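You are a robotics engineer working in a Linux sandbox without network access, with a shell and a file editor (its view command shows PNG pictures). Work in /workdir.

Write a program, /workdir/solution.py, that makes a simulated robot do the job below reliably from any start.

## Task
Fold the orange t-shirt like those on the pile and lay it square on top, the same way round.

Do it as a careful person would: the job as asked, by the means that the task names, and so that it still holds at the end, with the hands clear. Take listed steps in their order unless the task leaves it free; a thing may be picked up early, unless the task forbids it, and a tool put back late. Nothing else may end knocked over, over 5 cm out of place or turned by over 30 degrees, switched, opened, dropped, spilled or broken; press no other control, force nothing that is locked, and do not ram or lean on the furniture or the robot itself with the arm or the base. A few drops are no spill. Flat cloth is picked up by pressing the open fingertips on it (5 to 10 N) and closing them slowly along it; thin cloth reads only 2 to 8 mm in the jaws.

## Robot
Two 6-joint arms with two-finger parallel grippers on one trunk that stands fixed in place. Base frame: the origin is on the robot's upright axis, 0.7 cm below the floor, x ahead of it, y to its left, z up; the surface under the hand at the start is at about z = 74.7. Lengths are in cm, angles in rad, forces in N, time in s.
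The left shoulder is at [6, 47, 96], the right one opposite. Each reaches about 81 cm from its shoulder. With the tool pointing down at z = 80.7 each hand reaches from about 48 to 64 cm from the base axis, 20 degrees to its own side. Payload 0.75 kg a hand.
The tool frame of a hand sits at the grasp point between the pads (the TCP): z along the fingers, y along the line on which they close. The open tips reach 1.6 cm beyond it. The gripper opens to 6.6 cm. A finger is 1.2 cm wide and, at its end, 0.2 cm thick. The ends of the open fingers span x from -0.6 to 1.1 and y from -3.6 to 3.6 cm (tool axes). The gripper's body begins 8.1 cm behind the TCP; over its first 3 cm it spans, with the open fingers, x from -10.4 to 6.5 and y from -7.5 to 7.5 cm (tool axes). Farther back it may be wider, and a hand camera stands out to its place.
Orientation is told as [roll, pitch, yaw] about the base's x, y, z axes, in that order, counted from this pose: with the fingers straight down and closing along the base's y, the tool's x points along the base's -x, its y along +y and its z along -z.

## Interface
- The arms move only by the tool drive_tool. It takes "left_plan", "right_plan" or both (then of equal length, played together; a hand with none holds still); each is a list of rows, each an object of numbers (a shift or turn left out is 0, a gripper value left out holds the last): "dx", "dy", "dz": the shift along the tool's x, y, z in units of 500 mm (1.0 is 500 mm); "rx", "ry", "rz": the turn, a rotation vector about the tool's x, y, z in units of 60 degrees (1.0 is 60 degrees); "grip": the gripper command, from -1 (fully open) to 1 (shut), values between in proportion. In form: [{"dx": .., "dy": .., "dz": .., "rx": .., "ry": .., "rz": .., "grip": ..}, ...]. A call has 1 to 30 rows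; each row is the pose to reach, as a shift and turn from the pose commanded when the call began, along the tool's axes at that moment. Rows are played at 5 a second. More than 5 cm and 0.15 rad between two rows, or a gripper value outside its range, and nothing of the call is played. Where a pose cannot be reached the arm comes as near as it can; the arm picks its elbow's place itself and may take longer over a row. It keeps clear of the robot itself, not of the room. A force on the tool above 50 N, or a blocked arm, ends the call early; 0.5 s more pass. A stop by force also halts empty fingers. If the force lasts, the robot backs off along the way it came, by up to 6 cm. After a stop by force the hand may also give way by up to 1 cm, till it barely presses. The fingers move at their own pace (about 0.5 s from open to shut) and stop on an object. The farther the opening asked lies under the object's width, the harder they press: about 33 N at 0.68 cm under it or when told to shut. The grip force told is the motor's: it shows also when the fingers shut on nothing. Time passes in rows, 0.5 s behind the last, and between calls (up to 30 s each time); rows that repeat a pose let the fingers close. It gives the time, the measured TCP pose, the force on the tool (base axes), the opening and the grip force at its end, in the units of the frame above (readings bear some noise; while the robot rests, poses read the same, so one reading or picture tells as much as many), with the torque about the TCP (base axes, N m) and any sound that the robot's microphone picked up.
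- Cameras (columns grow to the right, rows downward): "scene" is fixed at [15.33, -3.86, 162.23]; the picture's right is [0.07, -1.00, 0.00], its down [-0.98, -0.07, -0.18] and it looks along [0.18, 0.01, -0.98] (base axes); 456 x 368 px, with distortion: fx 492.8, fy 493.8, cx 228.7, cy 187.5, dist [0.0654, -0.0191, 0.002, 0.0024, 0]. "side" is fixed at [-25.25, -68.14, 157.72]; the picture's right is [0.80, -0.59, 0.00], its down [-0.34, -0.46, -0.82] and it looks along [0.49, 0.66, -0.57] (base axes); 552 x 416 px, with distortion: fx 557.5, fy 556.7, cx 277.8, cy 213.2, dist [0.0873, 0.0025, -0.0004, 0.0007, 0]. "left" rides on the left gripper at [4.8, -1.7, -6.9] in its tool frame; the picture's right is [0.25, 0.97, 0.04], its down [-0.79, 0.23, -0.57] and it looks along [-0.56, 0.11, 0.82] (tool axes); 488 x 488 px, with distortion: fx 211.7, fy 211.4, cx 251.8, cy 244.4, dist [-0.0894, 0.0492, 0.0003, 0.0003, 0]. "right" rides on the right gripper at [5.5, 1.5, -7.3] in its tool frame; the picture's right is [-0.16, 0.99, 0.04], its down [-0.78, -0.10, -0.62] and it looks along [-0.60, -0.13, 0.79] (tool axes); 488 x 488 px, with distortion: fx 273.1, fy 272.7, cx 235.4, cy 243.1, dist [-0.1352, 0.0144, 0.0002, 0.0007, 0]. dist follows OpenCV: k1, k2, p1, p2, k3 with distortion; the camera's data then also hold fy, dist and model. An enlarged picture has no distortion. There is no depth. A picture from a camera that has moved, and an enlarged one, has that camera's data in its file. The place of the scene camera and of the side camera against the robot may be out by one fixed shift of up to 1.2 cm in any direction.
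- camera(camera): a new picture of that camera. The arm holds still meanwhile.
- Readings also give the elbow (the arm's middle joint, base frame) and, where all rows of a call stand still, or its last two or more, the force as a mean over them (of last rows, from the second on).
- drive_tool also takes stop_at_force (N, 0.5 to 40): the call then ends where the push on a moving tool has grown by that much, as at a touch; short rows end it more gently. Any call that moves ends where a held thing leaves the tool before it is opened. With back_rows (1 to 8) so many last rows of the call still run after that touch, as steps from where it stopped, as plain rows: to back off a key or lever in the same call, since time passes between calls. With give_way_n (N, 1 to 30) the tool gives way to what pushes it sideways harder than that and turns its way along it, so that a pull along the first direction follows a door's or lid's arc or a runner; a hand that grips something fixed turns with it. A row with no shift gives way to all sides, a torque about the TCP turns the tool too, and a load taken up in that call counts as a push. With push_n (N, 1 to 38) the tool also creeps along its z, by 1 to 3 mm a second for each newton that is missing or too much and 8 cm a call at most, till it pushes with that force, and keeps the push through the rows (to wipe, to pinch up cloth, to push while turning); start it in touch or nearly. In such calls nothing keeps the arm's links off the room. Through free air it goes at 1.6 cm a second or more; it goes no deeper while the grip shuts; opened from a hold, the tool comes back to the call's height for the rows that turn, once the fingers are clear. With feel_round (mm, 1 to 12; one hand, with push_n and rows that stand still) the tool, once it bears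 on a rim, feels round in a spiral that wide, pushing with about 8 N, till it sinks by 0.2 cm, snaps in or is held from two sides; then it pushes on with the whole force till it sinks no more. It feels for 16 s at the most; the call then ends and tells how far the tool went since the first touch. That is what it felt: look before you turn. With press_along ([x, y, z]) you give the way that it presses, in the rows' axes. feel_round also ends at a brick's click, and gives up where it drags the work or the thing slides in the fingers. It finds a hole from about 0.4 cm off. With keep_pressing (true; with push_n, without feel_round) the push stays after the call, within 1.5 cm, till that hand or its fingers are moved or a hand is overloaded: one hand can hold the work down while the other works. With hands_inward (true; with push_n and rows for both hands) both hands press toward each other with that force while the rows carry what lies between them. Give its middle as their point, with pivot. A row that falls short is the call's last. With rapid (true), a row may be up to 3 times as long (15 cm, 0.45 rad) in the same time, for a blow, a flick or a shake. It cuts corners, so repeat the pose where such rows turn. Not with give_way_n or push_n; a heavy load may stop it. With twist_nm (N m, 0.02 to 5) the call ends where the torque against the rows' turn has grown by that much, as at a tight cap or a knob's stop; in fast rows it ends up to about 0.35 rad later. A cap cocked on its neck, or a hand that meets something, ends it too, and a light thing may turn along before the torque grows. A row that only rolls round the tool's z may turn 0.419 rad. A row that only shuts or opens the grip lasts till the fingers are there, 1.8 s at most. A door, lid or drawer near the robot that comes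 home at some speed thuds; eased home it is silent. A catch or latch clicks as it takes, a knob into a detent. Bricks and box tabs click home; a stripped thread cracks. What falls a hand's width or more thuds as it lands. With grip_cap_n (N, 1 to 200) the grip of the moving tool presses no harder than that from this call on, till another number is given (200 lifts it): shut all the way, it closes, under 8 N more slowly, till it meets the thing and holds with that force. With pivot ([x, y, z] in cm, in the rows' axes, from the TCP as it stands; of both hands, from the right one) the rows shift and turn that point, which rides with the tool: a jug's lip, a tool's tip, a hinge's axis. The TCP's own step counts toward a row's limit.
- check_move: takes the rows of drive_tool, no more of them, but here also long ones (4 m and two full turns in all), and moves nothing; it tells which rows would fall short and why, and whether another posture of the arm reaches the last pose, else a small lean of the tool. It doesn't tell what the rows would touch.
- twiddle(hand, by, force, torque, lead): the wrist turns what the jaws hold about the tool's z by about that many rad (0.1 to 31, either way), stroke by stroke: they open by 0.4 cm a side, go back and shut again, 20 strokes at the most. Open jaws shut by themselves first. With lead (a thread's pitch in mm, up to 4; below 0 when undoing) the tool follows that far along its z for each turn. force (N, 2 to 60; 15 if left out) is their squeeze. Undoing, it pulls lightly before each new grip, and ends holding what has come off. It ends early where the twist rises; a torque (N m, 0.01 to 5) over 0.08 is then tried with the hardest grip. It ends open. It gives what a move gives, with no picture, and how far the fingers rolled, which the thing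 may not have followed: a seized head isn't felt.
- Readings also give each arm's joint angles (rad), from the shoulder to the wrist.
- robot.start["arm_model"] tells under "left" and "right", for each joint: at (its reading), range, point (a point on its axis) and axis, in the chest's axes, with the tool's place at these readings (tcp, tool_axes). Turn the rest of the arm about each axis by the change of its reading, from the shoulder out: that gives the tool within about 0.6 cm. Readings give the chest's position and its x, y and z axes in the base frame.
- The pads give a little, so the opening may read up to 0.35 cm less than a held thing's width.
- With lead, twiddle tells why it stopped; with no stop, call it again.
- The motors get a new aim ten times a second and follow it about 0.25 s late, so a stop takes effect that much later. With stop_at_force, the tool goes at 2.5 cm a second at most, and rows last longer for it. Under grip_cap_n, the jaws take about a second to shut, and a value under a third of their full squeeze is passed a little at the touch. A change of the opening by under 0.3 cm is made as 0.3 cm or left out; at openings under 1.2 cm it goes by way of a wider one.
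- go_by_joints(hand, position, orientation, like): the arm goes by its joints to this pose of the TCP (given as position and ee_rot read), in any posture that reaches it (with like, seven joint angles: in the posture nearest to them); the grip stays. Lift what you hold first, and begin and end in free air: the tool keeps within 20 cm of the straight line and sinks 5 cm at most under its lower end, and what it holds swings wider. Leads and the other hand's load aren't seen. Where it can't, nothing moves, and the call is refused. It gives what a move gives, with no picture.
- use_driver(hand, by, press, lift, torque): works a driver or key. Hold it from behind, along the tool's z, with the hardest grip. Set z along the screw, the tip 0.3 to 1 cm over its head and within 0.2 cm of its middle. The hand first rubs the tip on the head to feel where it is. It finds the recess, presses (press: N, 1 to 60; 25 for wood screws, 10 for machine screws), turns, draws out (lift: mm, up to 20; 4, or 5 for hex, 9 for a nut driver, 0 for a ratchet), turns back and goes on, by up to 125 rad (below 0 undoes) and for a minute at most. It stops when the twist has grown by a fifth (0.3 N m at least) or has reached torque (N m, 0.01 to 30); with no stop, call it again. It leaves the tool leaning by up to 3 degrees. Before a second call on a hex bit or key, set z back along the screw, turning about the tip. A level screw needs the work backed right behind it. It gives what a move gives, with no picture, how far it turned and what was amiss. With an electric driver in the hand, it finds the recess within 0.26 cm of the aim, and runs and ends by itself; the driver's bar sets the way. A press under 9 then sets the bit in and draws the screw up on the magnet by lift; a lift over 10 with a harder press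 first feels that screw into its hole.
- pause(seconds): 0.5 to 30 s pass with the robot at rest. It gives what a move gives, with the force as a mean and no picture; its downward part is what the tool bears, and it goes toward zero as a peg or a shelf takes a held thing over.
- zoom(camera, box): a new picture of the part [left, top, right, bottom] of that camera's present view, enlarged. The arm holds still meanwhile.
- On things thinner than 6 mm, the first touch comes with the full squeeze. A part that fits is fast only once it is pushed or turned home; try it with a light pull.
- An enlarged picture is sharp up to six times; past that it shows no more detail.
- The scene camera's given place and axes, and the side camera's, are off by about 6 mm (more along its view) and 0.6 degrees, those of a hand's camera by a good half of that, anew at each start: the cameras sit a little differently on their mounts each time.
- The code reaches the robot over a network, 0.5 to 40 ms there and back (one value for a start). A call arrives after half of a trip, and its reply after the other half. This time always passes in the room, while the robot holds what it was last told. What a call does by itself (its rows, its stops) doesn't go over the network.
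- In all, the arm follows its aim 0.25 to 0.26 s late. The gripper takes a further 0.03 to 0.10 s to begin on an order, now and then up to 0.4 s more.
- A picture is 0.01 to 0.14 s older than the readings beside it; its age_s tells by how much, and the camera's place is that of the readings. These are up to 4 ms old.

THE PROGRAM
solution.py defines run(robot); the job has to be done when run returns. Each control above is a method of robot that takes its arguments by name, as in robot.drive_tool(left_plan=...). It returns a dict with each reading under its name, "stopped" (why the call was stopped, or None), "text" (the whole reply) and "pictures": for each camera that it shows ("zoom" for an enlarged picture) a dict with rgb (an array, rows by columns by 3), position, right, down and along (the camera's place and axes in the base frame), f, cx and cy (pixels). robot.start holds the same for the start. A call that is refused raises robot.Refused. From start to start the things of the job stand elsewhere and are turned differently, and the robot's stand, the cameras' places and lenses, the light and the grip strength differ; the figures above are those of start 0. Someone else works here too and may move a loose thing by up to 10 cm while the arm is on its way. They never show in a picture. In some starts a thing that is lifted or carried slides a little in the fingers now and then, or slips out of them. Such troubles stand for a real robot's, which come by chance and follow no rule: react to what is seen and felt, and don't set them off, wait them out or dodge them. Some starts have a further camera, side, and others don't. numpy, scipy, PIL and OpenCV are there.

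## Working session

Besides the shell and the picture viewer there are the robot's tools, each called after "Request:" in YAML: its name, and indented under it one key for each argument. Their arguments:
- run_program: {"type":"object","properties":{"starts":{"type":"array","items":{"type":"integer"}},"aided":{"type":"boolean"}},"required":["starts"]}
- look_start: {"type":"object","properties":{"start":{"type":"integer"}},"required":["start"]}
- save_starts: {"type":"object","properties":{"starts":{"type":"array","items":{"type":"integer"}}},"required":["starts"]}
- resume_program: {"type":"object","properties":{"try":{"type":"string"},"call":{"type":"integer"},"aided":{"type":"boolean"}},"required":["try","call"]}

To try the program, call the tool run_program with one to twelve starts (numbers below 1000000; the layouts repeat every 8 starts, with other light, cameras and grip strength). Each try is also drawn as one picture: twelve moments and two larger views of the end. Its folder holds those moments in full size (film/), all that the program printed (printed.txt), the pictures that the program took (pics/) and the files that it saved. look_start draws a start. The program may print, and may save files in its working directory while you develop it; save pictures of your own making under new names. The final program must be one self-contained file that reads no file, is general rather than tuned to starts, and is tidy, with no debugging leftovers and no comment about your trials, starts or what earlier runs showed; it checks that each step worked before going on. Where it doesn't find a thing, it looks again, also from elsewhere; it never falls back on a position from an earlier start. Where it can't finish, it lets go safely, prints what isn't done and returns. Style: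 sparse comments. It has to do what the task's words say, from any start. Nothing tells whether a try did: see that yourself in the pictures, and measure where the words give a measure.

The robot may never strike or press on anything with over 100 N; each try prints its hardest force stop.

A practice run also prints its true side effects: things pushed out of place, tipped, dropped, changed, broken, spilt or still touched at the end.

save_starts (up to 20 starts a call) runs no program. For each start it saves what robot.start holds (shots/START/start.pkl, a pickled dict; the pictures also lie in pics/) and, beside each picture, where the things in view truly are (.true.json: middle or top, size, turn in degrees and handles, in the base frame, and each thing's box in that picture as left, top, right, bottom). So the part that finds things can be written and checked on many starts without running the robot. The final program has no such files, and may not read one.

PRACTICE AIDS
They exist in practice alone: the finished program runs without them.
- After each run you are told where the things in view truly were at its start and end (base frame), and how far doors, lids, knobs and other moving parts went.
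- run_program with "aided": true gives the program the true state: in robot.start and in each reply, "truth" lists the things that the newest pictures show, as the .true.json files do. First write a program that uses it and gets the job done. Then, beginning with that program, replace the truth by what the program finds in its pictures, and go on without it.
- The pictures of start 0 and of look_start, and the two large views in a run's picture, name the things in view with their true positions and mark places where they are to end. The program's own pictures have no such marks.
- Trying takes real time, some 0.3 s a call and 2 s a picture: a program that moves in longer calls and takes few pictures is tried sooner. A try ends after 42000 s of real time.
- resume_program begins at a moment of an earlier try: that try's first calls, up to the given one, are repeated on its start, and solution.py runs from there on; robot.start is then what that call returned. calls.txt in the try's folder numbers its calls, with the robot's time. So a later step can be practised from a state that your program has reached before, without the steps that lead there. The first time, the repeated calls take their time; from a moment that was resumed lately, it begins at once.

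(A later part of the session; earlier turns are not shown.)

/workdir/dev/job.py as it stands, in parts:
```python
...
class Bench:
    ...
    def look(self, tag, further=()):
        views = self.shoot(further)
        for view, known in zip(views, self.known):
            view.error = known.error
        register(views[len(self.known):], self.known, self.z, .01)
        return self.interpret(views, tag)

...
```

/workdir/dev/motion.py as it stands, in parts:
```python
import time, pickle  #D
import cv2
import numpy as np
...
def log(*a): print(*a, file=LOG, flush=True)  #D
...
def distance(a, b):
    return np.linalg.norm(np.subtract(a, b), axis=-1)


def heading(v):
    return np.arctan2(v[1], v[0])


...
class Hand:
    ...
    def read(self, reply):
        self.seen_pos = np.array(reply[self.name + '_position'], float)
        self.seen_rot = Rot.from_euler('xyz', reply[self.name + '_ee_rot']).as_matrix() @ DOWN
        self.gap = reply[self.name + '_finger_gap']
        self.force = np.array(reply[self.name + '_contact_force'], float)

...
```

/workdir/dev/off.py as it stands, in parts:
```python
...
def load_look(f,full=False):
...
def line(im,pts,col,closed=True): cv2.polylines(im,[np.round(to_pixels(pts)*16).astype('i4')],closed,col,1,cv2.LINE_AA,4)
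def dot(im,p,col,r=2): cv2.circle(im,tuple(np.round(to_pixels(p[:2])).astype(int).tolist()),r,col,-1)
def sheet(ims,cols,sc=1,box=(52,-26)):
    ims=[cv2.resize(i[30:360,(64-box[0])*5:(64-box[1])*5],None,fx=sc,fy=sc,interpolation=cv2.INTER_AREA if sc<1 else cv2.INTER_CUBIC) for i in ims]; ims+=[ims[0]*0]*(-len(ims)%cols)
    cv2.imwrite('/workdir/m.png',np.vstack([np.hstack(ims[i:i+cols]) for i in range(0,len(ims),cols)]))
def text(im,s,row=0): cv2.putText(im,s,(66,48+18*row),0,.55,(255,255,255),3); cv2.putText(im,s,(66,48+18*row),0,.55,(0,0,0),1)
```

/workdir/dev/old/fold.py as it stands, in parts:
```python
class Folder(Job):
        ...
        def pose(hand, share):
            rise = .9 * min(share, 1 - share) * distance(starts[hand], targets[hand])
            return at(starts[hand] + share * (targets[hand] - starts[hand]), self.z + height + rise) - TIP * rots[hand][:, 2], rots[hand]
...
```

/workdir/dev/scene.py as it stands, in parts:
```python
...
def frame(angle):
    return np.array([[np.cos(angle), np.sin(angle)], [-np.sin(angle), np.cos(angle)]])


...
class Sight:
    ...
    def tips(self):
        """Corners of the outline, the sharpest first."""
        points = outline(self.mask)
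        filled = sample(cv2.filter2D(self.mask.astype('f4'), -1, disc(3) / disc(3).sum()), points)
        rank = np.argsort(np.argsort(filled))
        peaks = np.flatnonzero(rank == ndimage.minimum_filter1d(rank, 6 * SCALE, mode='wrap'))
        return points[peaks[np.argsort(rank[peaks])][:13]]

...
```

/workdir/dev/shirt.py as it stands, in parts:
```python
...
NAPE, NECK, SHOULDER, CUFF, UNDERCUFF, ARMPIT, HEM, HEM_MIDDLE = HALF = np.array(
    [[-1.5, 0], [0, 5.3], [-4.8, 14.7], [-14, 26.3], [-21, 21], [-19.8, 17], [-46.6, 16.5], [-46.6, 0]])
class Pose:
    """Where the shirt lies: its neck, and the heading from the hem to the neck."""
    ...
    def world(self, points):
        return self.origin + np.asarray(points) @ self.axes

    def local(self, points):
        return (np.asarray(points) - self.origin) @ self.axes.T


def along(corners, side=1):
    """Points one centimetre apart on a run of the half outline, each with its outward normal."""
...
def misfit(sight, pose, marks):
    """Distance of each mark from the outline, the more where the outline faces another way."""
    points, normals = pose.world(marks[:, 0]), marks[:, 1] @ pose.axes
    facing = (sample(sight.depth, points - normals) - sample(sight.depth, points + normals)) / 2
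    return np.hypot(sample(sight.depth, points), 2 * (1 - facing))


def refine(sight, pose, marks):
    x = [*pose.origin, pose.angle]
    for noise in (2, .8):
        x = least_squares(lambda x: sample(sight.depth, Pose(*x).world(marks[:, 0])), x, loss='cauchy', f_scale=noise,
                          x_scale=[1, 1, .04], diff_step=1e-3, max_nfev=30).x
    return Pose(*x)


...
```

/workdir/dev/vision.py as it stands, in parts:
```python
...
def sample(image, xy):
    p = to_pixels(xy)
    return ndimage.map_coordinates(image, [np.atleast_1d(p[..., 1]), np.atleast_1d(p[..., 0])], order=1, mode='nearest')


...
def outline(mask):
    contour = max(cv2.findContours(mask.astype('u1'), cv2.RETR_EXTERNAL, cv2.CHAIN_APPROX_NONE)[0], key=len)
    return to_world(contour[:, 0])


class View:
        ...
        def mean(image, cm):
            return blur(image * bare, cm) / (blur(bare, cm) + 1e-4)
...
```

Request:
run_program:
  starts: [32,33,34,35,36,37,38,39,40,41,43,46]
  aided: true

```text
start 32: the program ran to its end; ended at 490 s after 434 calls; force stops 0; side effects: none; picture: runs/028_start32/film.png
truly, at the start (base frame, cm): orange t-shirt middle [36.0, -4.8, 77.7], its own corners (two of the hem, then the upper outer ends) [[29.8, -14.2, 75.1], [33.1, -11.2, 75.5], [38.4, -14.7, 74.8], [31.3, 5.5, 74.8]], the middle of its top edge [42.5, -12.8, 74.9], 20% lying open; folded orange t-shirt middle [49.4, -36.4, 79.6]
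truly, at the end (base frame, cm): orange t-shirt middle [36.6, 15.7, 75.7], its own corners (two of the hem, then the upper outer ends) [[42.7, 5.0, 74.9], [32.8, -11.8, 75.0], [54.6, 9.0, 74.8], [28.2, 30.9, 75.4]], the middle of its top edge [42.5, 33.4, 75.1], 54% lying open; folded orange t-shirt middle [49.4, -36.4, 79.6]; folded orange t-shirt middle [49.6, -36.9, 77.6]; folded orange t-shirt middle [49.8, -36.1, 75.7]
Not done: out of time

start 33: the program ran to its end; ended at 491 s after 446 calls; force stops 0; side effects: none; picture: runs/028_start33/film.png
truly, at the start (base frame, cm): orange t-shirt middle [43.9, 1.9, 77.3], its own corners (two of the hem, then the upper outer ends) [[42.5, -13.1, 75.9], [45.7, -8.1, 75.0], [44.4, -4.9, 74.8], [36.4, 12.9, 74.8]], the middle of its top edge [54.6, 3.9, 75.9], 23% lying open; folded orange t-shirt middle [48.4, -26.4, 79.7]; folded orange t-shirt middle [48.0, -26.9, 77.6]; folded orange t-shirt middle [48.8, -26.7, 75.7]
truly, at the end (base frame, cm): orange t-shirt middle [36.9, 18.3, 75.4], its own corners (two of the hem, then the upper outer ends) [[46.1, 6.6, 74.9], [50.3, 35.2, 74.9], [28.1, 43.0, 76.3], [29.3, -7.4, 75.8]], the middle of its top edge [36.4, 17.9, 75.3], 60% lying open; folded orange t-shirt middle [48.4, -26.4, 79.7]; folded orange t-shirt middle [48.0, -26.9, 77.6]; folded orange t-shirt middle [48.8, -26.7, 75.7]
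Not done: out of time

start 34: the program ran to its end; ended at 572 s after 548 calls; force stops 0; side effects: none; picture: runs/028_start34/film.png
truly, at the start (base frame, cm): orange t-shirt middle [48.5, 8.8, 76.8], its own corners (two of the hem, then the upper outer ends) [[40.3, 12.6, 73.9], [44.9, 7.5, 73.8], [47.3, 2.6, 73.8], [38.9, 19.5, 73.8]], the middle of its top edge [59.2, 7.5, 75.0], 19% lying open; folded orange t-shirt middle [41.8, -33.2, 78.6]; folded orange t-shirt middle [42.2, -33.7, 76.6]; folded orange t-shirt middle [42.1, -32.8, 74.7]
truly, at the end (base frame, cm): orange t-shirt middle [40.5, 16.3, 74.3], its own corners (two of the hem, then the upper outer ends) [[45.3, 8.8, 73.9], [31.9, -12.8, 73.9], [59.6, 7.6, 73.8], [37.4, 37.9, 76.4]], the middle of its top edge [50.7, 33.1, 73.9], 62% lying open; folded orange t-shirt middle [41.8, -33.2, 78.6]; folded orange t-shirt middle [42.2, -33.7, 76.6]; folded orange t-shirt middle [42.1, -32.8, 74.7]
Not done: out of time

start 35: the program ran to its end; ended at 545 s after 542 calls; force stops 0; side effects: none; picture: runs/028_start35/film.png
truly, at the start (base frame, cm): orange t-shirt middle [43.2, -4.3, 77.4], its own corners (two of the hem, then the upper outer ends) [[35.9, -6.6, 74.2], [41.8, -4.7, 75.2], [45.5, -12.7, 74.1], [37.5, 5.4, 74.1]], the middle of its top edge [54.5, -9.6, 74.7], 17% lying open; folded orange t-shirt middle [47.0, -44.6, 78.9]; folded orange t-shirt middle [46.4, -44.6, 76.9]
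truly, at the end (base frame, cm): orange t-shirt middle [37.4, 13.8, 74.9], its own corners (two of the hem, then the upper outer ends) [[30.1, 35.6, 74.1], [44.0, 14.5, 74.1], [28.9, -13.7, 74.5], [55.3, 28.7, 75.2]], the middle of its top edge [50.5, 1.4, 74.2], 59% lying open; folded orange t-shirt middle [47.0, -44.6, 78.9]; folded orange t-shirt middle [46.4, -44.6, 76.9]; folded orange t-shirt middle [47.1, -45.1, 74.9]
Not done: out of time

start 36: the program ran to its end; ended at 524 s after 479 calls; force stops 0; side effects: none; picture: runs/028_start36/film.png
truly, at the start (base frame, cm): orange t-shirt middle [45.6, -8.2, 76.7], its own corners (two of the hem, then the upper outer ends) [[37.5, -8.2, 74.1], [39.8, -16.2, 74.3], [44.6, -17.0, 74.0], [40.2, 1.5, 74.0]], the middle of its top edge [56.5, -9.6, 75.2], 20% lying open; folded orange t-shirt middle [38.6, -38.0, 78.9]; folded orange t-shirt middle [39.0, -38.4, 76.8]; folded orange t-shirt middle [38.9, -37.6, 74.9]
truly, at the end (base frame, cm): orange t-shirt middle [42.2, 13.3, 74.7], its own corners (two of the hem, then the upper outer ends) [[53.5, -0.4, 74.3], [53.0, 28.2, 74.1], [38.4, 36.3, 74.3], [32.8, -11.9, 75.5]], the middle of its top edge [46.4, 11.7, 74.5], 55% lying open; folded orange t-shirt middle [38.6, -38.0, 78.9]; folded orange t-shirt middle [39.0, -38.4, 76.8]; folded orange t-shirt middle [38.9, -37.6, 74.9]
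Not done: out of time

start 37: the program ran to its end; ended at 522 s after 480 calls; force stops 0; side effects: none; picture: runs/028_start37/film.png
truly, at the start (base frame, cm): orange t-shirt middle [46.9, 9.9, 76.9], its own corners (two of the hem, then the upper outer ends) [[41.6, 13.6, 74.0], [47.7, 13.1, 75.9], [52.3, 3.9, 73.9], [41.3, 17.0, 73.9]], the middle of its top edge [58.8, 10.7, 74.0], 20% lying open; folded orange t-shirt middle [53.8, -19.8, 78.7]; folded orange t-shirt middle [53.7, -20.4, 76.7]; folded orange t-shirt middle [54.3, -19.7, 74.8]
truly, at the end (base frame, cm): orange t-shirt middle [35.7, 25.5, 74.5], its own corners (two of the hem, then the upper outer ends) [[47.3, 20.1, 75.0], [27.5, -3.0, 74.0], [49.6, 13.9, 73.9], [30.8, 43.6, 76.4]], the middle of its top edge [45.4, 39.5, 74.1], 53% lying open
Not done: out of time

start 38: the program ran to its end; ended at 525 s after 472 calls; force stops 0; side effects: none; picture: runs/028_start38/film.png
truly, at the start (base frame, cm): orange t-shirt middle [45.7, 2.9, 76.5], its own corners (two of the hem, then the upper outer ends) [[43.1, -0.5, 74.3], [47.3, -4.7, 78.2], [45.1, -8.5, 73.4], [38.2, 10.2, 73.4]], the middle of its top edge [55.0, 0.5, 74.3], 17% lying open; folded orange t-shirt middle [50.9, -34.5, 78.2]; folded orange t-shirt middle [51.0, -35.1, 76.2]; folded orange t-shirt middle [51.3, -34.3, 74.2]
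truly, at the end (base frame, cm): orange t-shirt middle [38.6, 15.6, 74.0], its own corners (two of the hem, then the upper outer ends) [[44.8, 9.3, 73.4], [29.8, -13.0, 74.6], [54.0, 5.1, 73.4], [30.8, 30.0, 77.1]], the middle of its top edge [50.7, 30.8, 73.5], 62% lying open; folded orange t-shirt middle [50.9, -34.5, 78.2]; folded orange t-shirt middle [51.0, -35.1, 76.2]; folded orange t-shirt middle [51.3, -34.3, 74.2]
Not done: out of time

start 39: the program ran to its end; ended at 511 s after 474 calls; force stops 0; side effects: none; picture: runs/028_start39/film.png
truly, at the start (base frame, cm): orange t-shirt middle [39.3, 1.6, 76.5], its own corners (two of the hem, then the upper outer ends) [[33.2, 1.2, 73.3], [40.7, -3.5, 73.6], [42.7, -4.0, 73.3], [35.6, 7.8, 73.3]], the middle of its top edge [49.4, -0.1, 73.3], 17% lying open; folded orange t-shirt middle [42.7, -45.1, 78.1]; folded orange t-shirt middle [42.9, -45.6, 76.1]; folded orange t-shirt middle [43.0, -44.8, 74.1]
truly, at the end (base frame, cm): orange t-shirt middle [38.6, 6.3, 73.7], its own corners (two of the hem, then the upper outer ends) [[42.5, -1.0, 73.3], [34.4, -20.2, 73.6], [52.1, 2.4, 73.3], [22.7, 27.1, 74.3]], the middle of its top edge [50.4, 22.9, 73.3], 67% lying open; folded orange t-shirt middle [42.7, -45.1, 78.1]; folded orange t-shirt middle [42.9, -45.6, 76.1]; folded orange t-shirt middle [43.0, -44.8, 74.1]
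Not done: out of time

start 40: the program ran to its end; ended at 565 s after 561 calls; force stops 1, the hardest at 99 N; side effects: none; picture: runs/028_start40/film.png
truly, at the start (base frame, cm): orange t-shirt middle [36.0, -4.8, 77.7], its own corners (two of the hem, then the upper outer ends) [[29.8, -14.2, 75.1], [33.1, -11.2, 75.5], [38.4, -14.7, 74.8], [31.3, 5.5, 74.8]], the middle of its top edge [42.5, -12.8, 74.9], 20% lying open; folded orange t-shirt middle [49.4, -36.4, 79.6]; folded orange t-shirt middle [49.6, -36.9, 77.6]; folded orange t-shirt middle [49.8, -36.1, 75.7]
truly, at the end (base frame, cm): orange t-shirt middle [43.4, 19.7, 75.6], its own corners (two of the hem, then the upper outer ends) [[57.7, -2.4, 75.3], [41.6, -4.0, 76.2], [44.5, 29.0, 78.3], [62.0, 32.8, 76.1]], the middle of its top edge [36.0, 38.6, 75.1], 64% lying open; folded orange t-shirt middle [49.4, -36.4, 79.6]; folded orange t-shirt middle [49.6, -36.9, 77.6]; folded orange t-shirt middle [49.8, -36.1, 75.7]
Not done: out of time

start 41: the program ran to its end; ended at 522 s after 502 calls; force stops 0; side effects: none; picture: runs/028_start41/film.png
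truly, at the start (base frame, cm): orange t-shirt middle [43.9, 1.9, 77.3], its own corners (two of the hem, then the upper outer ends) [[42.5, -13.1, 75.9], [45.7, -8.1, 75.0], [44.4, -4.9, 74.8], [36.4, 12.9, 74.8]], the middle of its top edge [54.6, 3.9, 75.9], 23% lying open; folded orange t-shirt middle [48.4, -26.4, 79.7]; folded orange t-shirt middle [48.0, -26.9, 77.6]; folded orange t-shirt middle [48.8, -26.6, 75.7]
truly, at the end (base frame, cm): orange t-shirt middle [37.4, 19.8, 75.5], its own corners (two of the hem, then the upper outer ends) [[45.7, 5.9, 74.9], [54.8, 36.9, 75.1], [28.9, 45.0, 76.9], [29.3, -6.1, 76.1]], the middle of its top edge [37.1, 19.5, 75.6], 61% lying open; folded orange t-shirt middle [48.4, -26.4, 79.7]; folded orange t-shirt middle [48.0, -26.9, 77.6]; folded orange t-shirt middle [48.8, -26.6, 75.7]
Not done: out of time

start 43: the program ran to its end; ended at 523 s after 512 calls; force stops 0; side effects: none; picture: runs/028_start43/film.png
truly, at the start (base frame, cm): orange t-shirt middle [43.2, -4.3, 77.4], its own corners (two of the hem, then the upper outer ends) [[35.9, -6.6, 74.2], [41.8, -4.7, 75.2], [45.5, -12.7, 74.1], [37.5, 5.4, 74.1]], the middle of its top edge [54.5, -9.6, 74.7], 17% lying open; folded orange t-shirt middle [47.0, -44.6, 78.9]; folded orange t-shirt middle [46.4, -44.6, 76.9]; folded orange t-shirt middle [47.1, -45.1, 74.9]
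truly, at the end (base frame, cm): orange t-shirt middle [37.0, 14.7, 74.7], its own corners (two of the hem, then the upper outer ends) [[41.8, 8.5, 74.2], [28.0, -12.4, 74.2], [54.6, 2.6, 74.3], [30.6, 31.4, 77.3]], the middle of its top edge [48.6, 29.2, 74.2], 61% lying open; folded orange t-shirt middle [47.0, -44.6, 78.9]; folded orange t-shirt middle [46.4, -44.6, 76.9]; folded orange t-shirt middle [47.1, -45.1, 74.9]
Not done: out of time

start 46: the program ran to its end; ended at 517 s after 480 calls; force stops 0; side effects: none; picture: runs/028_start46/film.png
truly, at the start (base frame, cm): orange t-shirt middle [45.7, 2.9, 76.5], its own corners (two of the hem, then the upper outer ends) [[43.1, -0.5, 74.3], [47.3, -4.7, 78.2], [45.1, -8.5, 73.4], [38.2, 10.2, 73.4]], the middle of its top edge [55.0, 0.5, 74.3], 17% lying open; folded orange t-shirt middle [50.9, -34.5, 78.2]
truly, at the end (base frame, cm): orange t-shirt middle [49.9, 17.8, 74.2], its own corners (two of the hem, then the upper outer ends) [[39.4, -4.4, 73.5], [62.1, -2.3, 76.9], [71.4, 25.4, 73.4], [24.1, 28.2, 74.2]], the middle of its top edge [51.3, 33.6, 73.4], 72% lying open; folded orange t-shirt middle [50.9, -34.5, 78.2]; folded orange t-shirt middle [51.0, -35.1, 76.2]; folded orange t-shirt middle [51.3, -34.3, 74.2]
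Not done: out of time
```

```bash
cd /workdir/dev; cat > summ.sh <<'E'
#!/bin/bash
for k in $(ls -d /workdir/runs/$1*); do echo $(basename $k | sed 's/.*start//'): $(awk '/^LOOK/{printf "%s ", ($3=="open"||$3=="survey")? $5 : $3} /^SETBACK|^MISSED|^FAILED|^DONE|Error/{printf "[%s] ", $0} /^real/{printf "%.0fmin", $2/60}' $k/log.txt); done
E
chmod +x summ.sh; ./summ.sh 028
```

```text
32: 300 628 trail 1028 trail 1031 trail 848 trail 1112 trail 919 trail 998 trail 571 trail 870 trail 955 [FAILED out of time] 61min
33: 364 543 trail 1294 trail 1052 trail 1024 trail 991 trail 1044 trail 1087 trail 1147 trail 1125 trail 1117 [FAILED out of time] 60min
34: 319 604 trail 1076 trail 970 trail 1029 trail 1030 1201 laid near [SETBACK the shirt does not lie flat] 951 855 trail 960 1198 trail 1016 1301 trail 1115 [FAILED out of time] 64min
35: 276 394 trail 358 [SETBACK the cloth is out of reach] 361 506 trail 938 trail 1000 1016 trail 1133 1290 1369 laid near [MISSED] near [SETBACK the cloth is out of reach] 1189 trail 991 trail 1058 [FAILED out of time] 61min
36: 328 395 trail 1326 trail 865 trail 1140 1119 trail 1122 1165 trail 951 1149 1013 trail 996 trail 1005 [FAILED out of time] 64min
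37: 308 554 trail 984 trail 954 trail 1006 trail 1057 trail 1164 trail 1130 trail 1026 trail 1047 1179 trail 954 [FAILED out of time] 64min
38: 273 542 747 trail 989 trail 1116 trail 991 trail 993 trail 916 trail 1255 trail 964 trail 1077 trail 1118 [FAILED out of time] 65min
39: 260 542 trail 396 trail 918 trail 1047 trail 1083 trail 887 trail 1182 trail 976 trail 774 trail 601 trail 1209 [FAILED out of time] 61min
40: 294 679 trail 982 1615 laid near far [SETBACK the sides are not folded to width] 743 714 trail 1071 trail 987 trail 1141 [SETBACK an arm could not follow] 1407 1424 laid near [MISSED] near [MISSED] near [SETBACK a hand has no hold of the cloth] 1145 [FAILED out of time] 64min
41: 372 584 trail 1213 1435 1354 laid near [SETBACK the shirt does not lie flat] 1021 658 trail 543 trail 1068 trail 1060 trail 1094 trail 1027 trail 1114 [FAILED out of time] 63min
43: 229 449 trail 1211 trail 1121 trail 1004 trail 820 trail 473 trail 367 trail 555 trail 456 trail 320 trail 334 trail 1041 trail 1102 [FAILED out of time] 62min
46: 271 506 trail 1059 1049 1128 trail 1098 1267 laid near [SETBACK the shirt does not lie flat] 988 580 trail 1093 trail 1052 trail 874 1300 [FAILED out of time] 61min
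```

```bash
cd /workdir/dev; grep -n -B12 -A3 '! ' ../runs/028_start40/log.txt | tail -22 | cut -c1-260; cat > m2.py <<'E'
exec(open('/workdir/dev/off.py').read())
import re,ast
run,starts,pat,sc,cols=sys.argv[1],sys.argv[2].split(','),sys.argv[3],float(sys.argv[4]),int(sys.argv[5])
rows=[]
for k in starts:
    d=glob.glob(f'/workdir/runs/{run}_start{k}')[0]; L=open(d+'/log.txt').read().split('\nLOOK ')[1:]; ims=[]
    for blk in L:
        n,tag=blk.split()[:2]; f='look%02d_%s'%(int(n),tag)
        if not re.search(pat,f): continue
        im=cv2.imread(f'{d}/{f}.jpg')
        m=re.search(r'^SIDES (\[.*\]) up',blk,re.M)
        if m:
            for s in eval(m.group(1)): line(im,np.array(s[2:4]),(0,255,0) if s[4] else (255,255,255),False)
        for h,x,y,a in re.findall(r'^pinch (\w+) \[ *(\S+) +(\S+?) *\] (\S+)',blk,re.M):
            p=np.array([float(x),float(y)]); c=(255,0,0) if h=='left' else (255,255,0); dot(im,p,c,4); line(im,np.array([p,p-5*frame(np.radians(float(a)))[0]]),c)
        text(im,f'{k} {n}'); ims.append(im)
    rows+=ims[:cols]+[ims[0]*0]*(cols-len(ims)) if os.environ.get('ROWS') else ims
sheet(rows,cols,sc,(52,-22))
E
ROWS=1 python3 m2.py 028 32,33,37,38,39,43 'open' .46 9
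```

```text
12-  l t26.8 (2s) cmd [44.  22.1 76.3] err [-0. -0. -0.] F [-1.9  1.7  1.8] gap 6.59 {'stop_at_force': 6}
13:  ! stopped in row 9 (left hand): the force on the tool changed by as much as was asked; the commanded pose now lies on the row's line, as far along as the tool got ["stopped in row 9 (left hand): the force on the tool changed by as much as was asked; the c
14-  l t27.6 (1s) cmd [44.  22.1 75.9] err [ 0.2 -0.1  0.4] F [ 2.4 -2.4  6.7] gap 6.56 
15-  l t29.1 (1s) cmd [44.6 22.  94.7] err [-0.6  0.2 -0.8] F [-1.   0.5 -4.3] gap 6.59 
16-table z 74.69 stereo 74.66 [[22.0, -69.0], [79.0, -66.0], [72.0, 44.0], [14.0, 40.0]]
--
348-  l t388.7 (5s) cmd [56.2  8.5 79.8] err [-0.3  0.1 -0.6] F [ 1.2 -0.4  2.2] gap 5.18 
349-  r t388.7 (5s) cmd [ 35.3 -10.9  80. ] err [ 0.3  0.  -0.3] F [1.6 1.6 2.5] gap 5.29 
350-  l t389.4 (6s) cmd [56.5  8.4 77.6] err [-0.7  0.2 -0.9] F [-11.5   6.6   3.9] gap 5.18 
351-  r t389.4 (6s) cmd [ 35.  -10.9  77.5] err [ 0.2 -0.1 -0.2] F [1.  1.3 2.7] gap 5.29 
352-  l t390.2 (6s) cmd [56.9  8.3 77.9] err [-0.8  0.  -1.1] F [-12.1   8.2   2.7] gap 5.18 
353-  r t390.2 (6s) cmd [ 35.1 -10.8  77.4] err [ 0.1 -0.2 -0.4] F [ 0.1 -0.5  2.5] gap 5.29 
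354-  l t392.7 (34s) cmd [54.4  7.5 77.9] err [ 1.2  0.2 -1.1] F [10.1 -5.1  7.8] gap 0.54 {'push_n': 6}
355-  r t392.7 (34s) cmd [33.6 -8.7 77.4] err [ 0.6 -0.7 -0.9] F [-1.2 -6.7  9.6] gap 0.24 {'push_n': 6}
356-  l t397.4 (58s) cmd [ 28.   27.  127.3] err [ 1.  -0.8 -1.2] F [ 6.1 -5.1  7.8] gap 0.49 
357-  r t397.4 (58s) cmd [ 28.   -3.1 118.3] err [ 0.3  0.6 -1.7] F [ 6.4 13.4  8.2] gap 0.24 
358-  l t401.2 (43s) cmd [66.4 26.  79.6] err [-0. -0. -0.] F [-16.6   4.7   5.9] gap 0.46 
359-  r t401.2 (43s) cmd [59.1 -2.8 77.7] err [-0. -0. -0.] F [-2.5 -2.8 -1.2] gap 0.22 
360:  ! stopped in row 15 (left hand): the force on the tool passed its limit at 99 N (the readings are from after the stop); the commanded pose is now the measured one ['stopped in row 15 (left hand): the force on the tool passed its limit at 99 N (the readin
361-SETBACK an arm could not follow
362-  l t403.3 (17s) cmd [66.4 26.  89.6] err [-0.  -0.1 -1.6] F [16.3 -5.  -0.8] gap 6.59 
363-  r t403.3 (17s) cmd [59.1 -2.8 87.7] err [-0.2 -0.1 -1. ] F [ 0.4 -1.2 -3.9] gap 6.59 
```

View /workdir/m.png

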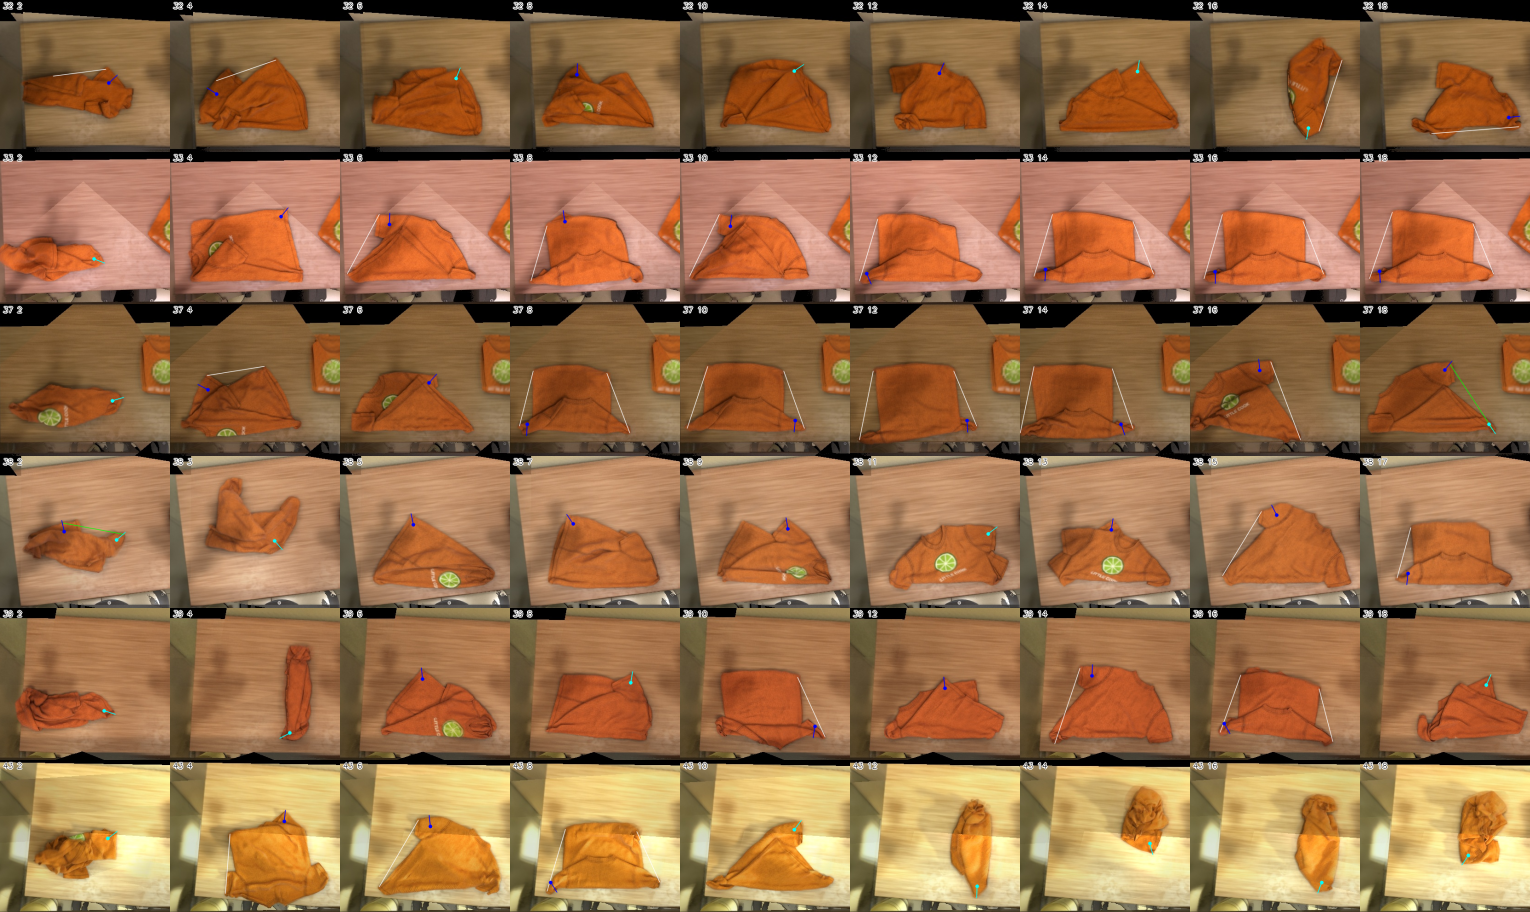

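```bash
cd /workdir/dev; python3 - <<'E'
import subprocess,cv2,numpy as np
rows=[]
for k,p in (('34','look(10|11|12|13|17|18|20|21)'),('35','look(09|11|12|14|15|16|17|18)'),('36','look(04|08|09|11|12|14|15|16)'),('40','look(04|05|06|07|08|16|17|18)'),('41','look(04|05|06|07|08|14|16|18)'),('46','look(04|05|06|08|09|10|11|19)')):
    subprocess.run(['python3','m2.py','028',k,p,'.52','8']); rows.append(cv2.imread('/workdir/m.png'))
cv2.imwrite('/workdir/m.png',np.vstack(rows))
E
```

```text
(no output)
```

View /workdir/m.png

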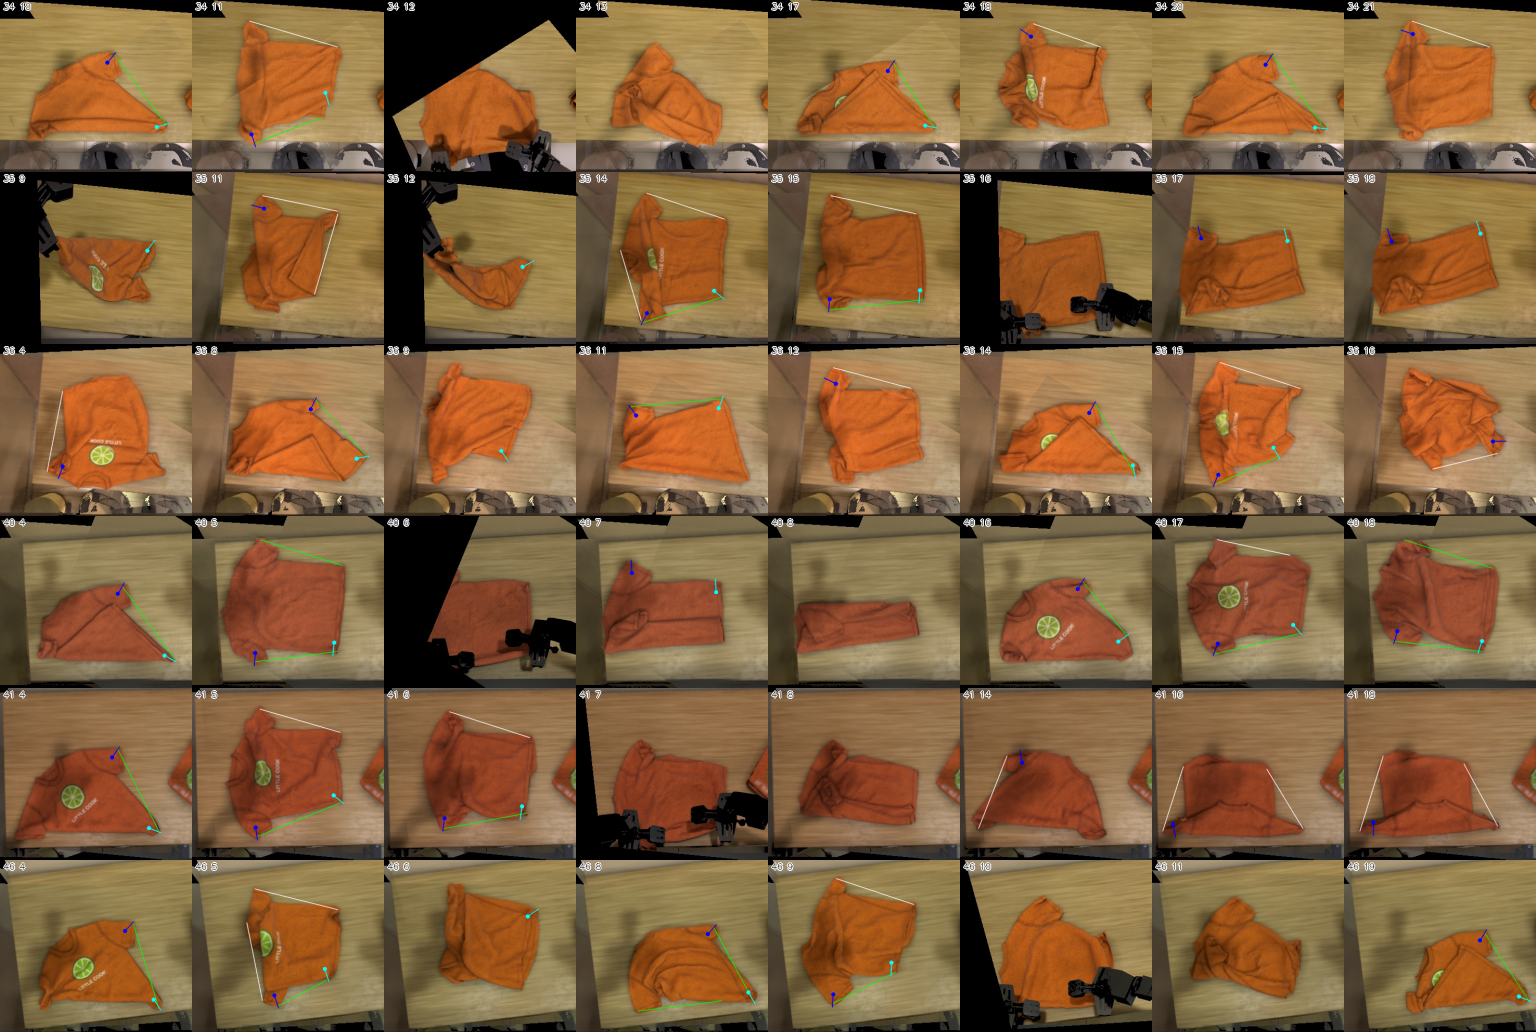

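```bash
cd /workdir/dev; python3 - <<'E'
import re,glob,numpy as np,ast
for d in sorted(glob.glob('/workdir/runs/028*')):
    out=[]
    for blk in open(d+'/log.txt').read().split('\nLOOK ')[1:]:
        n,tag=blk.split()[:2]; m=re.search(r'(\[\[.*\]\]) (\[.*\])',blk.split('\n')[0])
        if not m or tag not in('open','trail','survey'): continue
        P=np.array(ast.literal_eval(m.group(1))+[ast.literal_eval(m.group(2))]); z=P[:,2].min(); s=''
        for h,x,y,a in re.findall(r'^pinch (\w+) \[ *(\S+) +(\S+?) *\] (\S+)',blk,re.M):
            dd=np.linalg.norm(P-[float(x),float(y),z],axis=1); s+=h[0].upper()+''.join('hHcCn'[i]+'%d'%dd[i] for i in range(5) if dd[i]<10)
        g=re.findall(r"gap (\S+) \{'push_n",blk); r=re.findall(r'reached (\S+)',blk)
        out.append(('' if tag=='trail' else '| '+n+':')+s+'('+','.join(v[1:3] for v in g)+')'+('='+r[-1][:2] if r else ''))
    print(d[-2:],' '.join(out))
E
python3 mont.py 028 start32,start38,start39 'look0[2-9]|look1[01]' .42 0 52,-22
```

```text
32 | 1:Lh4H1c8(.4) | 2:Lc4(.4) Rh2H6(.2)=40 | 4:L(.3) Rh7H0(.3)=50 | 6:Rh5c7(.2) LC7n4(.8)=50 | 8:Lc3C8(.2) Rh1H4(.8)=47 | 10:RC2(.2) LH2(.6)=43 | 12:Ln5(.3) Rh2H6(.3)=49 | 14:RH5(.2) () | 16:RC7(.3) LH2c9(.4)=46 | 18:LC4(.5) Rh6H3c9(.3)=47 | 20:()
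33 | 1:Ln3(.3) | 2:Rh2H2(.2) Lc7n1(.2)=50 | 4:LH2(.3) RC3(.3)=54 | 6:Lh5c4(.3) Rh4H7C4(.2)=50 | 8:LH2(.6) RC3n4(.4)=51 | 10:Lh4c3(.4) Rh2C3(.2)=50 | 12:Lc1(.4) Rh4C3(.3)=51 | 14:Lc2(.4) Rh6C3(.2)=51 | 16:Lc2(.4) Rh8C3(.3)=50 | 18:Lc2(.5) RC3(.2)=51 | 20:()
34 | 1:Lc9n3(.3) | 2:Rh9H7(.4) Ln8(.3)=50 | 4:Lh9(.2) Rc6n6(.3)=50 | 6:LC3(.2) Rc2(.2)=54 | 8:Lc4(.4) Rh3(.2)=50 | 10:LC2Rh3(.3,.3) | 11:Lc0RH8(.6,.2) | 14:LC2(.2) | 15:LC5(.4) RH2(.3)=53 | 17:Lh4c3RH2(.5,.4) | 18:Lc4(.2) Rh1(.2)=54 | 20:LC2Rh3(.3,.2) | 21:LC3(.3) RH2c9(.2)=53 | 23:()
35 | 1:Lh6H5c4(.6) | 2:Lc7n7(.4) () | 4:Rh3H8c9() | 5:Ln8(.3) | 6:Rh8C2(.2) LH5c3(.2)=51 | 8:Lc5(.4) Rh2(.3)=53 | 10:LC2Rh3(.2,.3) | 11:LC4(.5) Rh9H2(.3)=53 | 13:Lc1RH3(.3,.3) | 14:LC3Rh4(.2,.2) | 15:Lc4RH3(.5,.2) | 19:LC6(.3) RH1(.2)=53 | 21:Rh3c1(.3) Lh1C6(.3)=50 | 23:()
36 | 1:Lh3C6(.7) | 2:LH5c0n3(.7) Rh6H6C4(.2)=44 | 4:Lc2(.8) Rh2(.3)=46 | 6:Lc4(.4) Rh4C7(.3)=46 | 8:LC2Rh4(.3,.3) | 9:RH4(.3) Ln2(.2)=47 | 11:LC2Rh3(.2,.2) | 12:LC3(.3) RH3(.2)=53 | 14:Lh3c0RH3(.5,.4) | 15:LC2Rh8(.3,.6) | 16:LH4(.3) Rc7C3(.3)=50 | 18:Lc3(.3) Rh3C2(.3)=46 | 20:()
37 | 1:Lc8n1(.3) | 2:Rh2H2(.2) LC8n3(.3)=53 | 4:Lc6C4(.3) RH1(.2)=55 | 6:Lh2c2(.4) Rh3C1(.2)=50 | 8:Lc3(.8) Rh6C1(.3)=50 | 10:LC4(.5) Rh8c2(.2)=47 | 12:Lc3(.8) Rh0C3(.3)=47 | 14:LC4(.7) RH3(.2)=54 | 16:Lc4(.3) Rh3C4(.3)=54 | 18:LH8C2Rh4(.3,.7) | 19:LC2(.4) RH3(.3)=51 | 21:()
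38 | 1:LC1(.4) | 2:Lh7RH7c3(.3,.5) | 3:Rn5(.2) LH7(.2)=53 | 5:L(.3) Rn3(.2)=46 | 7:L(.2) Rc7n3(.4)=46 | 9:LC4(.2) RH9c7(.4)=46 | 11:Rc3(.3) Lh9C4(.4)=46 | 13:LH3n7(.3) Rc7C0(.3)=51 | 15:Lc1(.3) Rh4C3(.2)=46 | 17:Lc2(.4) RC3(.3)=47 | 19:LC3(.4) RH3(.3)=47 | 21:()
39 | 1:LH7c6n1(.6) | 2:Rh4H5(.2) () | 4:Rn3(.3) Lh5H6(.3)=50 | 6:L(.3) Rc7n3(.1)=49 | 8:Rc3C5(.2) Lh5H9C1(.4)=50 | 10:Lc6(.4) Rh3H7C3(.3)=47 | 12:LH4(.3) RC3n4(.2)=55 | 14:Lc3(.3) Rh3C3(.2)=50 | 16:Lc3(.4) Rh2(.2)=54 | 18:RC3(.3) () | 20:RH4c5(.2) Lc9C3(.2)=50 | 22:()
40 | 1:Lh4H1c7(.3) | 2:Lc4C4n5(.4) Rh3(.1)=51 | 4:LH5C2Rh4(.3,.3) | 5:Lc1RH4(.6,.3) | 9:Lh7H4(.4) | 10:RC5(.3) LH6(.3)=44 | 12:Lc3(.3) Rh2C3(.2)=47 | 14:LC4(.5) RH2(.2)=47 | 16:Lc3RH1(.5,.2) | 17:LC4Rh3(.3,.1) | 18:Lc2RH2(.3,.3) | 23:()
41 | 1:LC3(.3) | 2:LC4(.2) RH3c8(.2)=55 | 4:Lc1RH4(.3,.6) | 5:LC2Rh2(.2,.2) | 6:Lc2RH1(.3,.4) | 9:Lc9n3(.4) | 10:Rh4H5(.3) () | 12:Lh7H4C5(.3) RC1(.2)=51 | 14:Lh6c5(.3) Rh1C2(.2)=50 | 16:Lc2(.4) RC3(.2)=53 | 18:Lc3(.4) RC3(.3)=51 | 20:Lc3(.4) RC3(.2)=51 | 22:()
43 | 1:Lh3H3c9(.4) | 2:Rc3n2(.3) Lh9H8C2(.4)=50 | 4:LH2(.2) Rc6C3(.3)=53 | 6:Lc2(.4) Rh1C1(.3)=46 | 8:Lc2(.5) Rh3(.3)=54 | 10:RH8C3(.2) () | 12:RH1(.5) () | 14:Rh7C3n6(.2) () | 16:RH2(.7) () | 18:Rn5(.3) () | 20:RH3(.4) () | 22:Rc9C3(.3) Lh6H8c2(.4)=47 | 24:LC2(.5) RH3(.3)=47 | 26:()
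46 | 1:LC1(.4) | 2:LC5(.5) RH3c2(.2)=47 | 4:Lc1RH2(.4,.4) | 5:LC1Rh3(.4,.3) | 6:Rh0(.2) Lc2n6(.3)=54 | 8:LC2Rh3(.3,.3) | 9:Lc3RH2(.3,.3) | 12:Lh4(.3) | 13:Rc4n6(.3) Lh4C9(.3)=54 | 15:LH6C4(.4) RH4c3(.3)=46 | 17:LC3(.3) RH1(.2)=54 | 19:Lh6c2RH2(.4,.3) | 20:()
```

View /workdir/m.png

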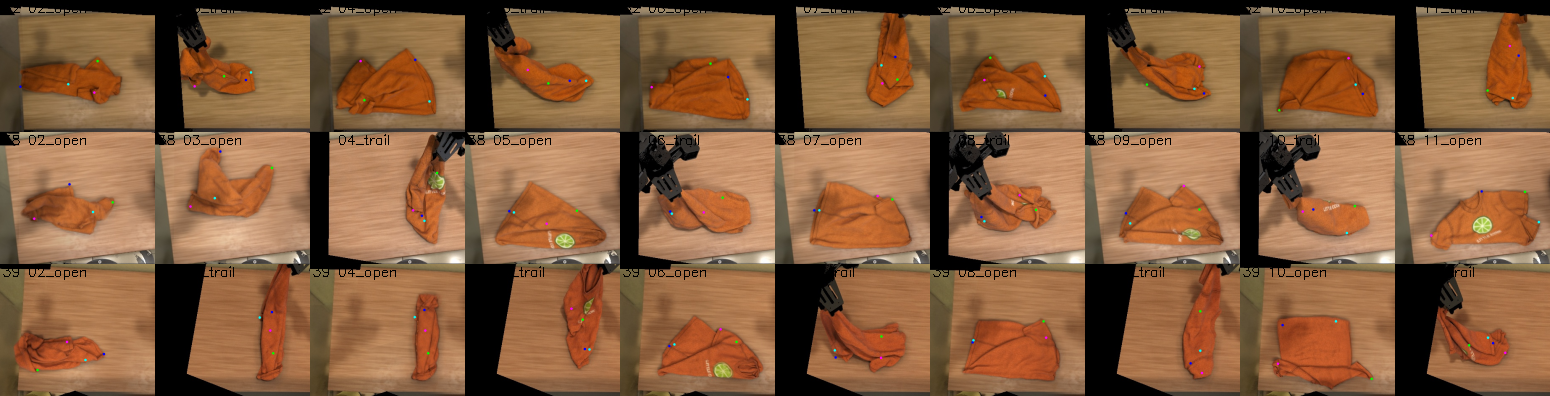

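```bash
cd /workdir/dev; cp shirt.py old/shirt_v2.py; cp unfold.py old/unfold_v2.py; cp fold.py old/fold_v2.py; cat >> shirt.py <<'E'


class Body:
    """A shirt whose hem and both side seams lie flat; lists hold its left and its right part, seen from the hem."""

    def __init__(self, sight, pose):
        self.pose = pose
        ring = outline(sight.mask)
        a, c = pose.local(ring).T
        self.hems = [ring[np.argmax(s * c - a - 99 * (a > -36))] for s in (1, -1)]
        self.cuffs = [ring[np.argmax(s * c + .25 * a - 99 * (a < -28))] for s in (1, -1)]
        self.spans = abs(pose.local(self.cuffs)[:, 1])
        self.sleeves_out = self.spans.min() > 23
        shoulders = np.concatenate([along([NECK, SHOULDER], s) for s in (1, -1)])
        self.lacking = -sample(sight.depth, pose.world(shoulders[:, 0])).reshape(2, -1).mean(1)
        self.collar_out = self.lacking.max() < 2.5


def find_body(sight):
    """The flat body between two corners that lie a hem's width apart, or None."""
    marks = np.concatenate([along([ARMPIT - [6, 0], HEM, HEM_MIDDLE], s) for s in (1, -1)])
    poses = []
    for left, right in permutations(sight.tips(), 2):
        if 27 < distance(left, right) < 39:
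            angle = heading(left - right) - np.pi / 2
            poses.append(refine(sight, Pose(*(left + right) / 2 - HEM[0] * frame(angle)[0], angle), marks))
    shares = [np.mean(misfit(sight, pose, marks) < 1.5) for pose in poses]
    sight.share = max(shares, default=0)  #D
    return Body(sight, poses[np.argmax(shares)]) if max(shares, default=0) > .6 else None
E
sed -i 's/^import cv2$/from itertools import permutations\n\nimport cv2/' motion.py
cat > t_body.py <<'E'
exec(open('/workdir/dev/off.py').read())
out=[]
for f in sorted(sum((glob.glob(f'/workdir/runs/{r}*/look*.pkl') for r in sys.argv[1].split(',')),[])):
    if not any(t in f for t in('open','spread','relay')): continue
    try: s,d=load_look(f)
    except Exception as e: print(f,e); continue
    b=find_body(s)
    if b:
        im=d['im']; line(im,b.pose.world(np.vstack([HALF,HALF[::-1]*[1,-1]])),(255,255,255)); [dot(im,p,(0,255,0),3) for p in b.cuffs+b.hems]
        text(im,f.split('start')[1][:2]+' '+f.split('look')[1][:2]+' %.2f %d'%(s.share,s.area)); text(im,'%.0f %.0f  %.1f %.1f'%(*b.spans,*b.lacking),1); out.append((s.share,im))
out.sort(key=lambda o:-o[0]); print(len(out)); sheet([o[1] for o in out[int(sys.argv[2]):int(sys.argv[3])]],9,.46,(52,-22))
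E
python3 t_body.py 028 0 54
```

```text
99
```

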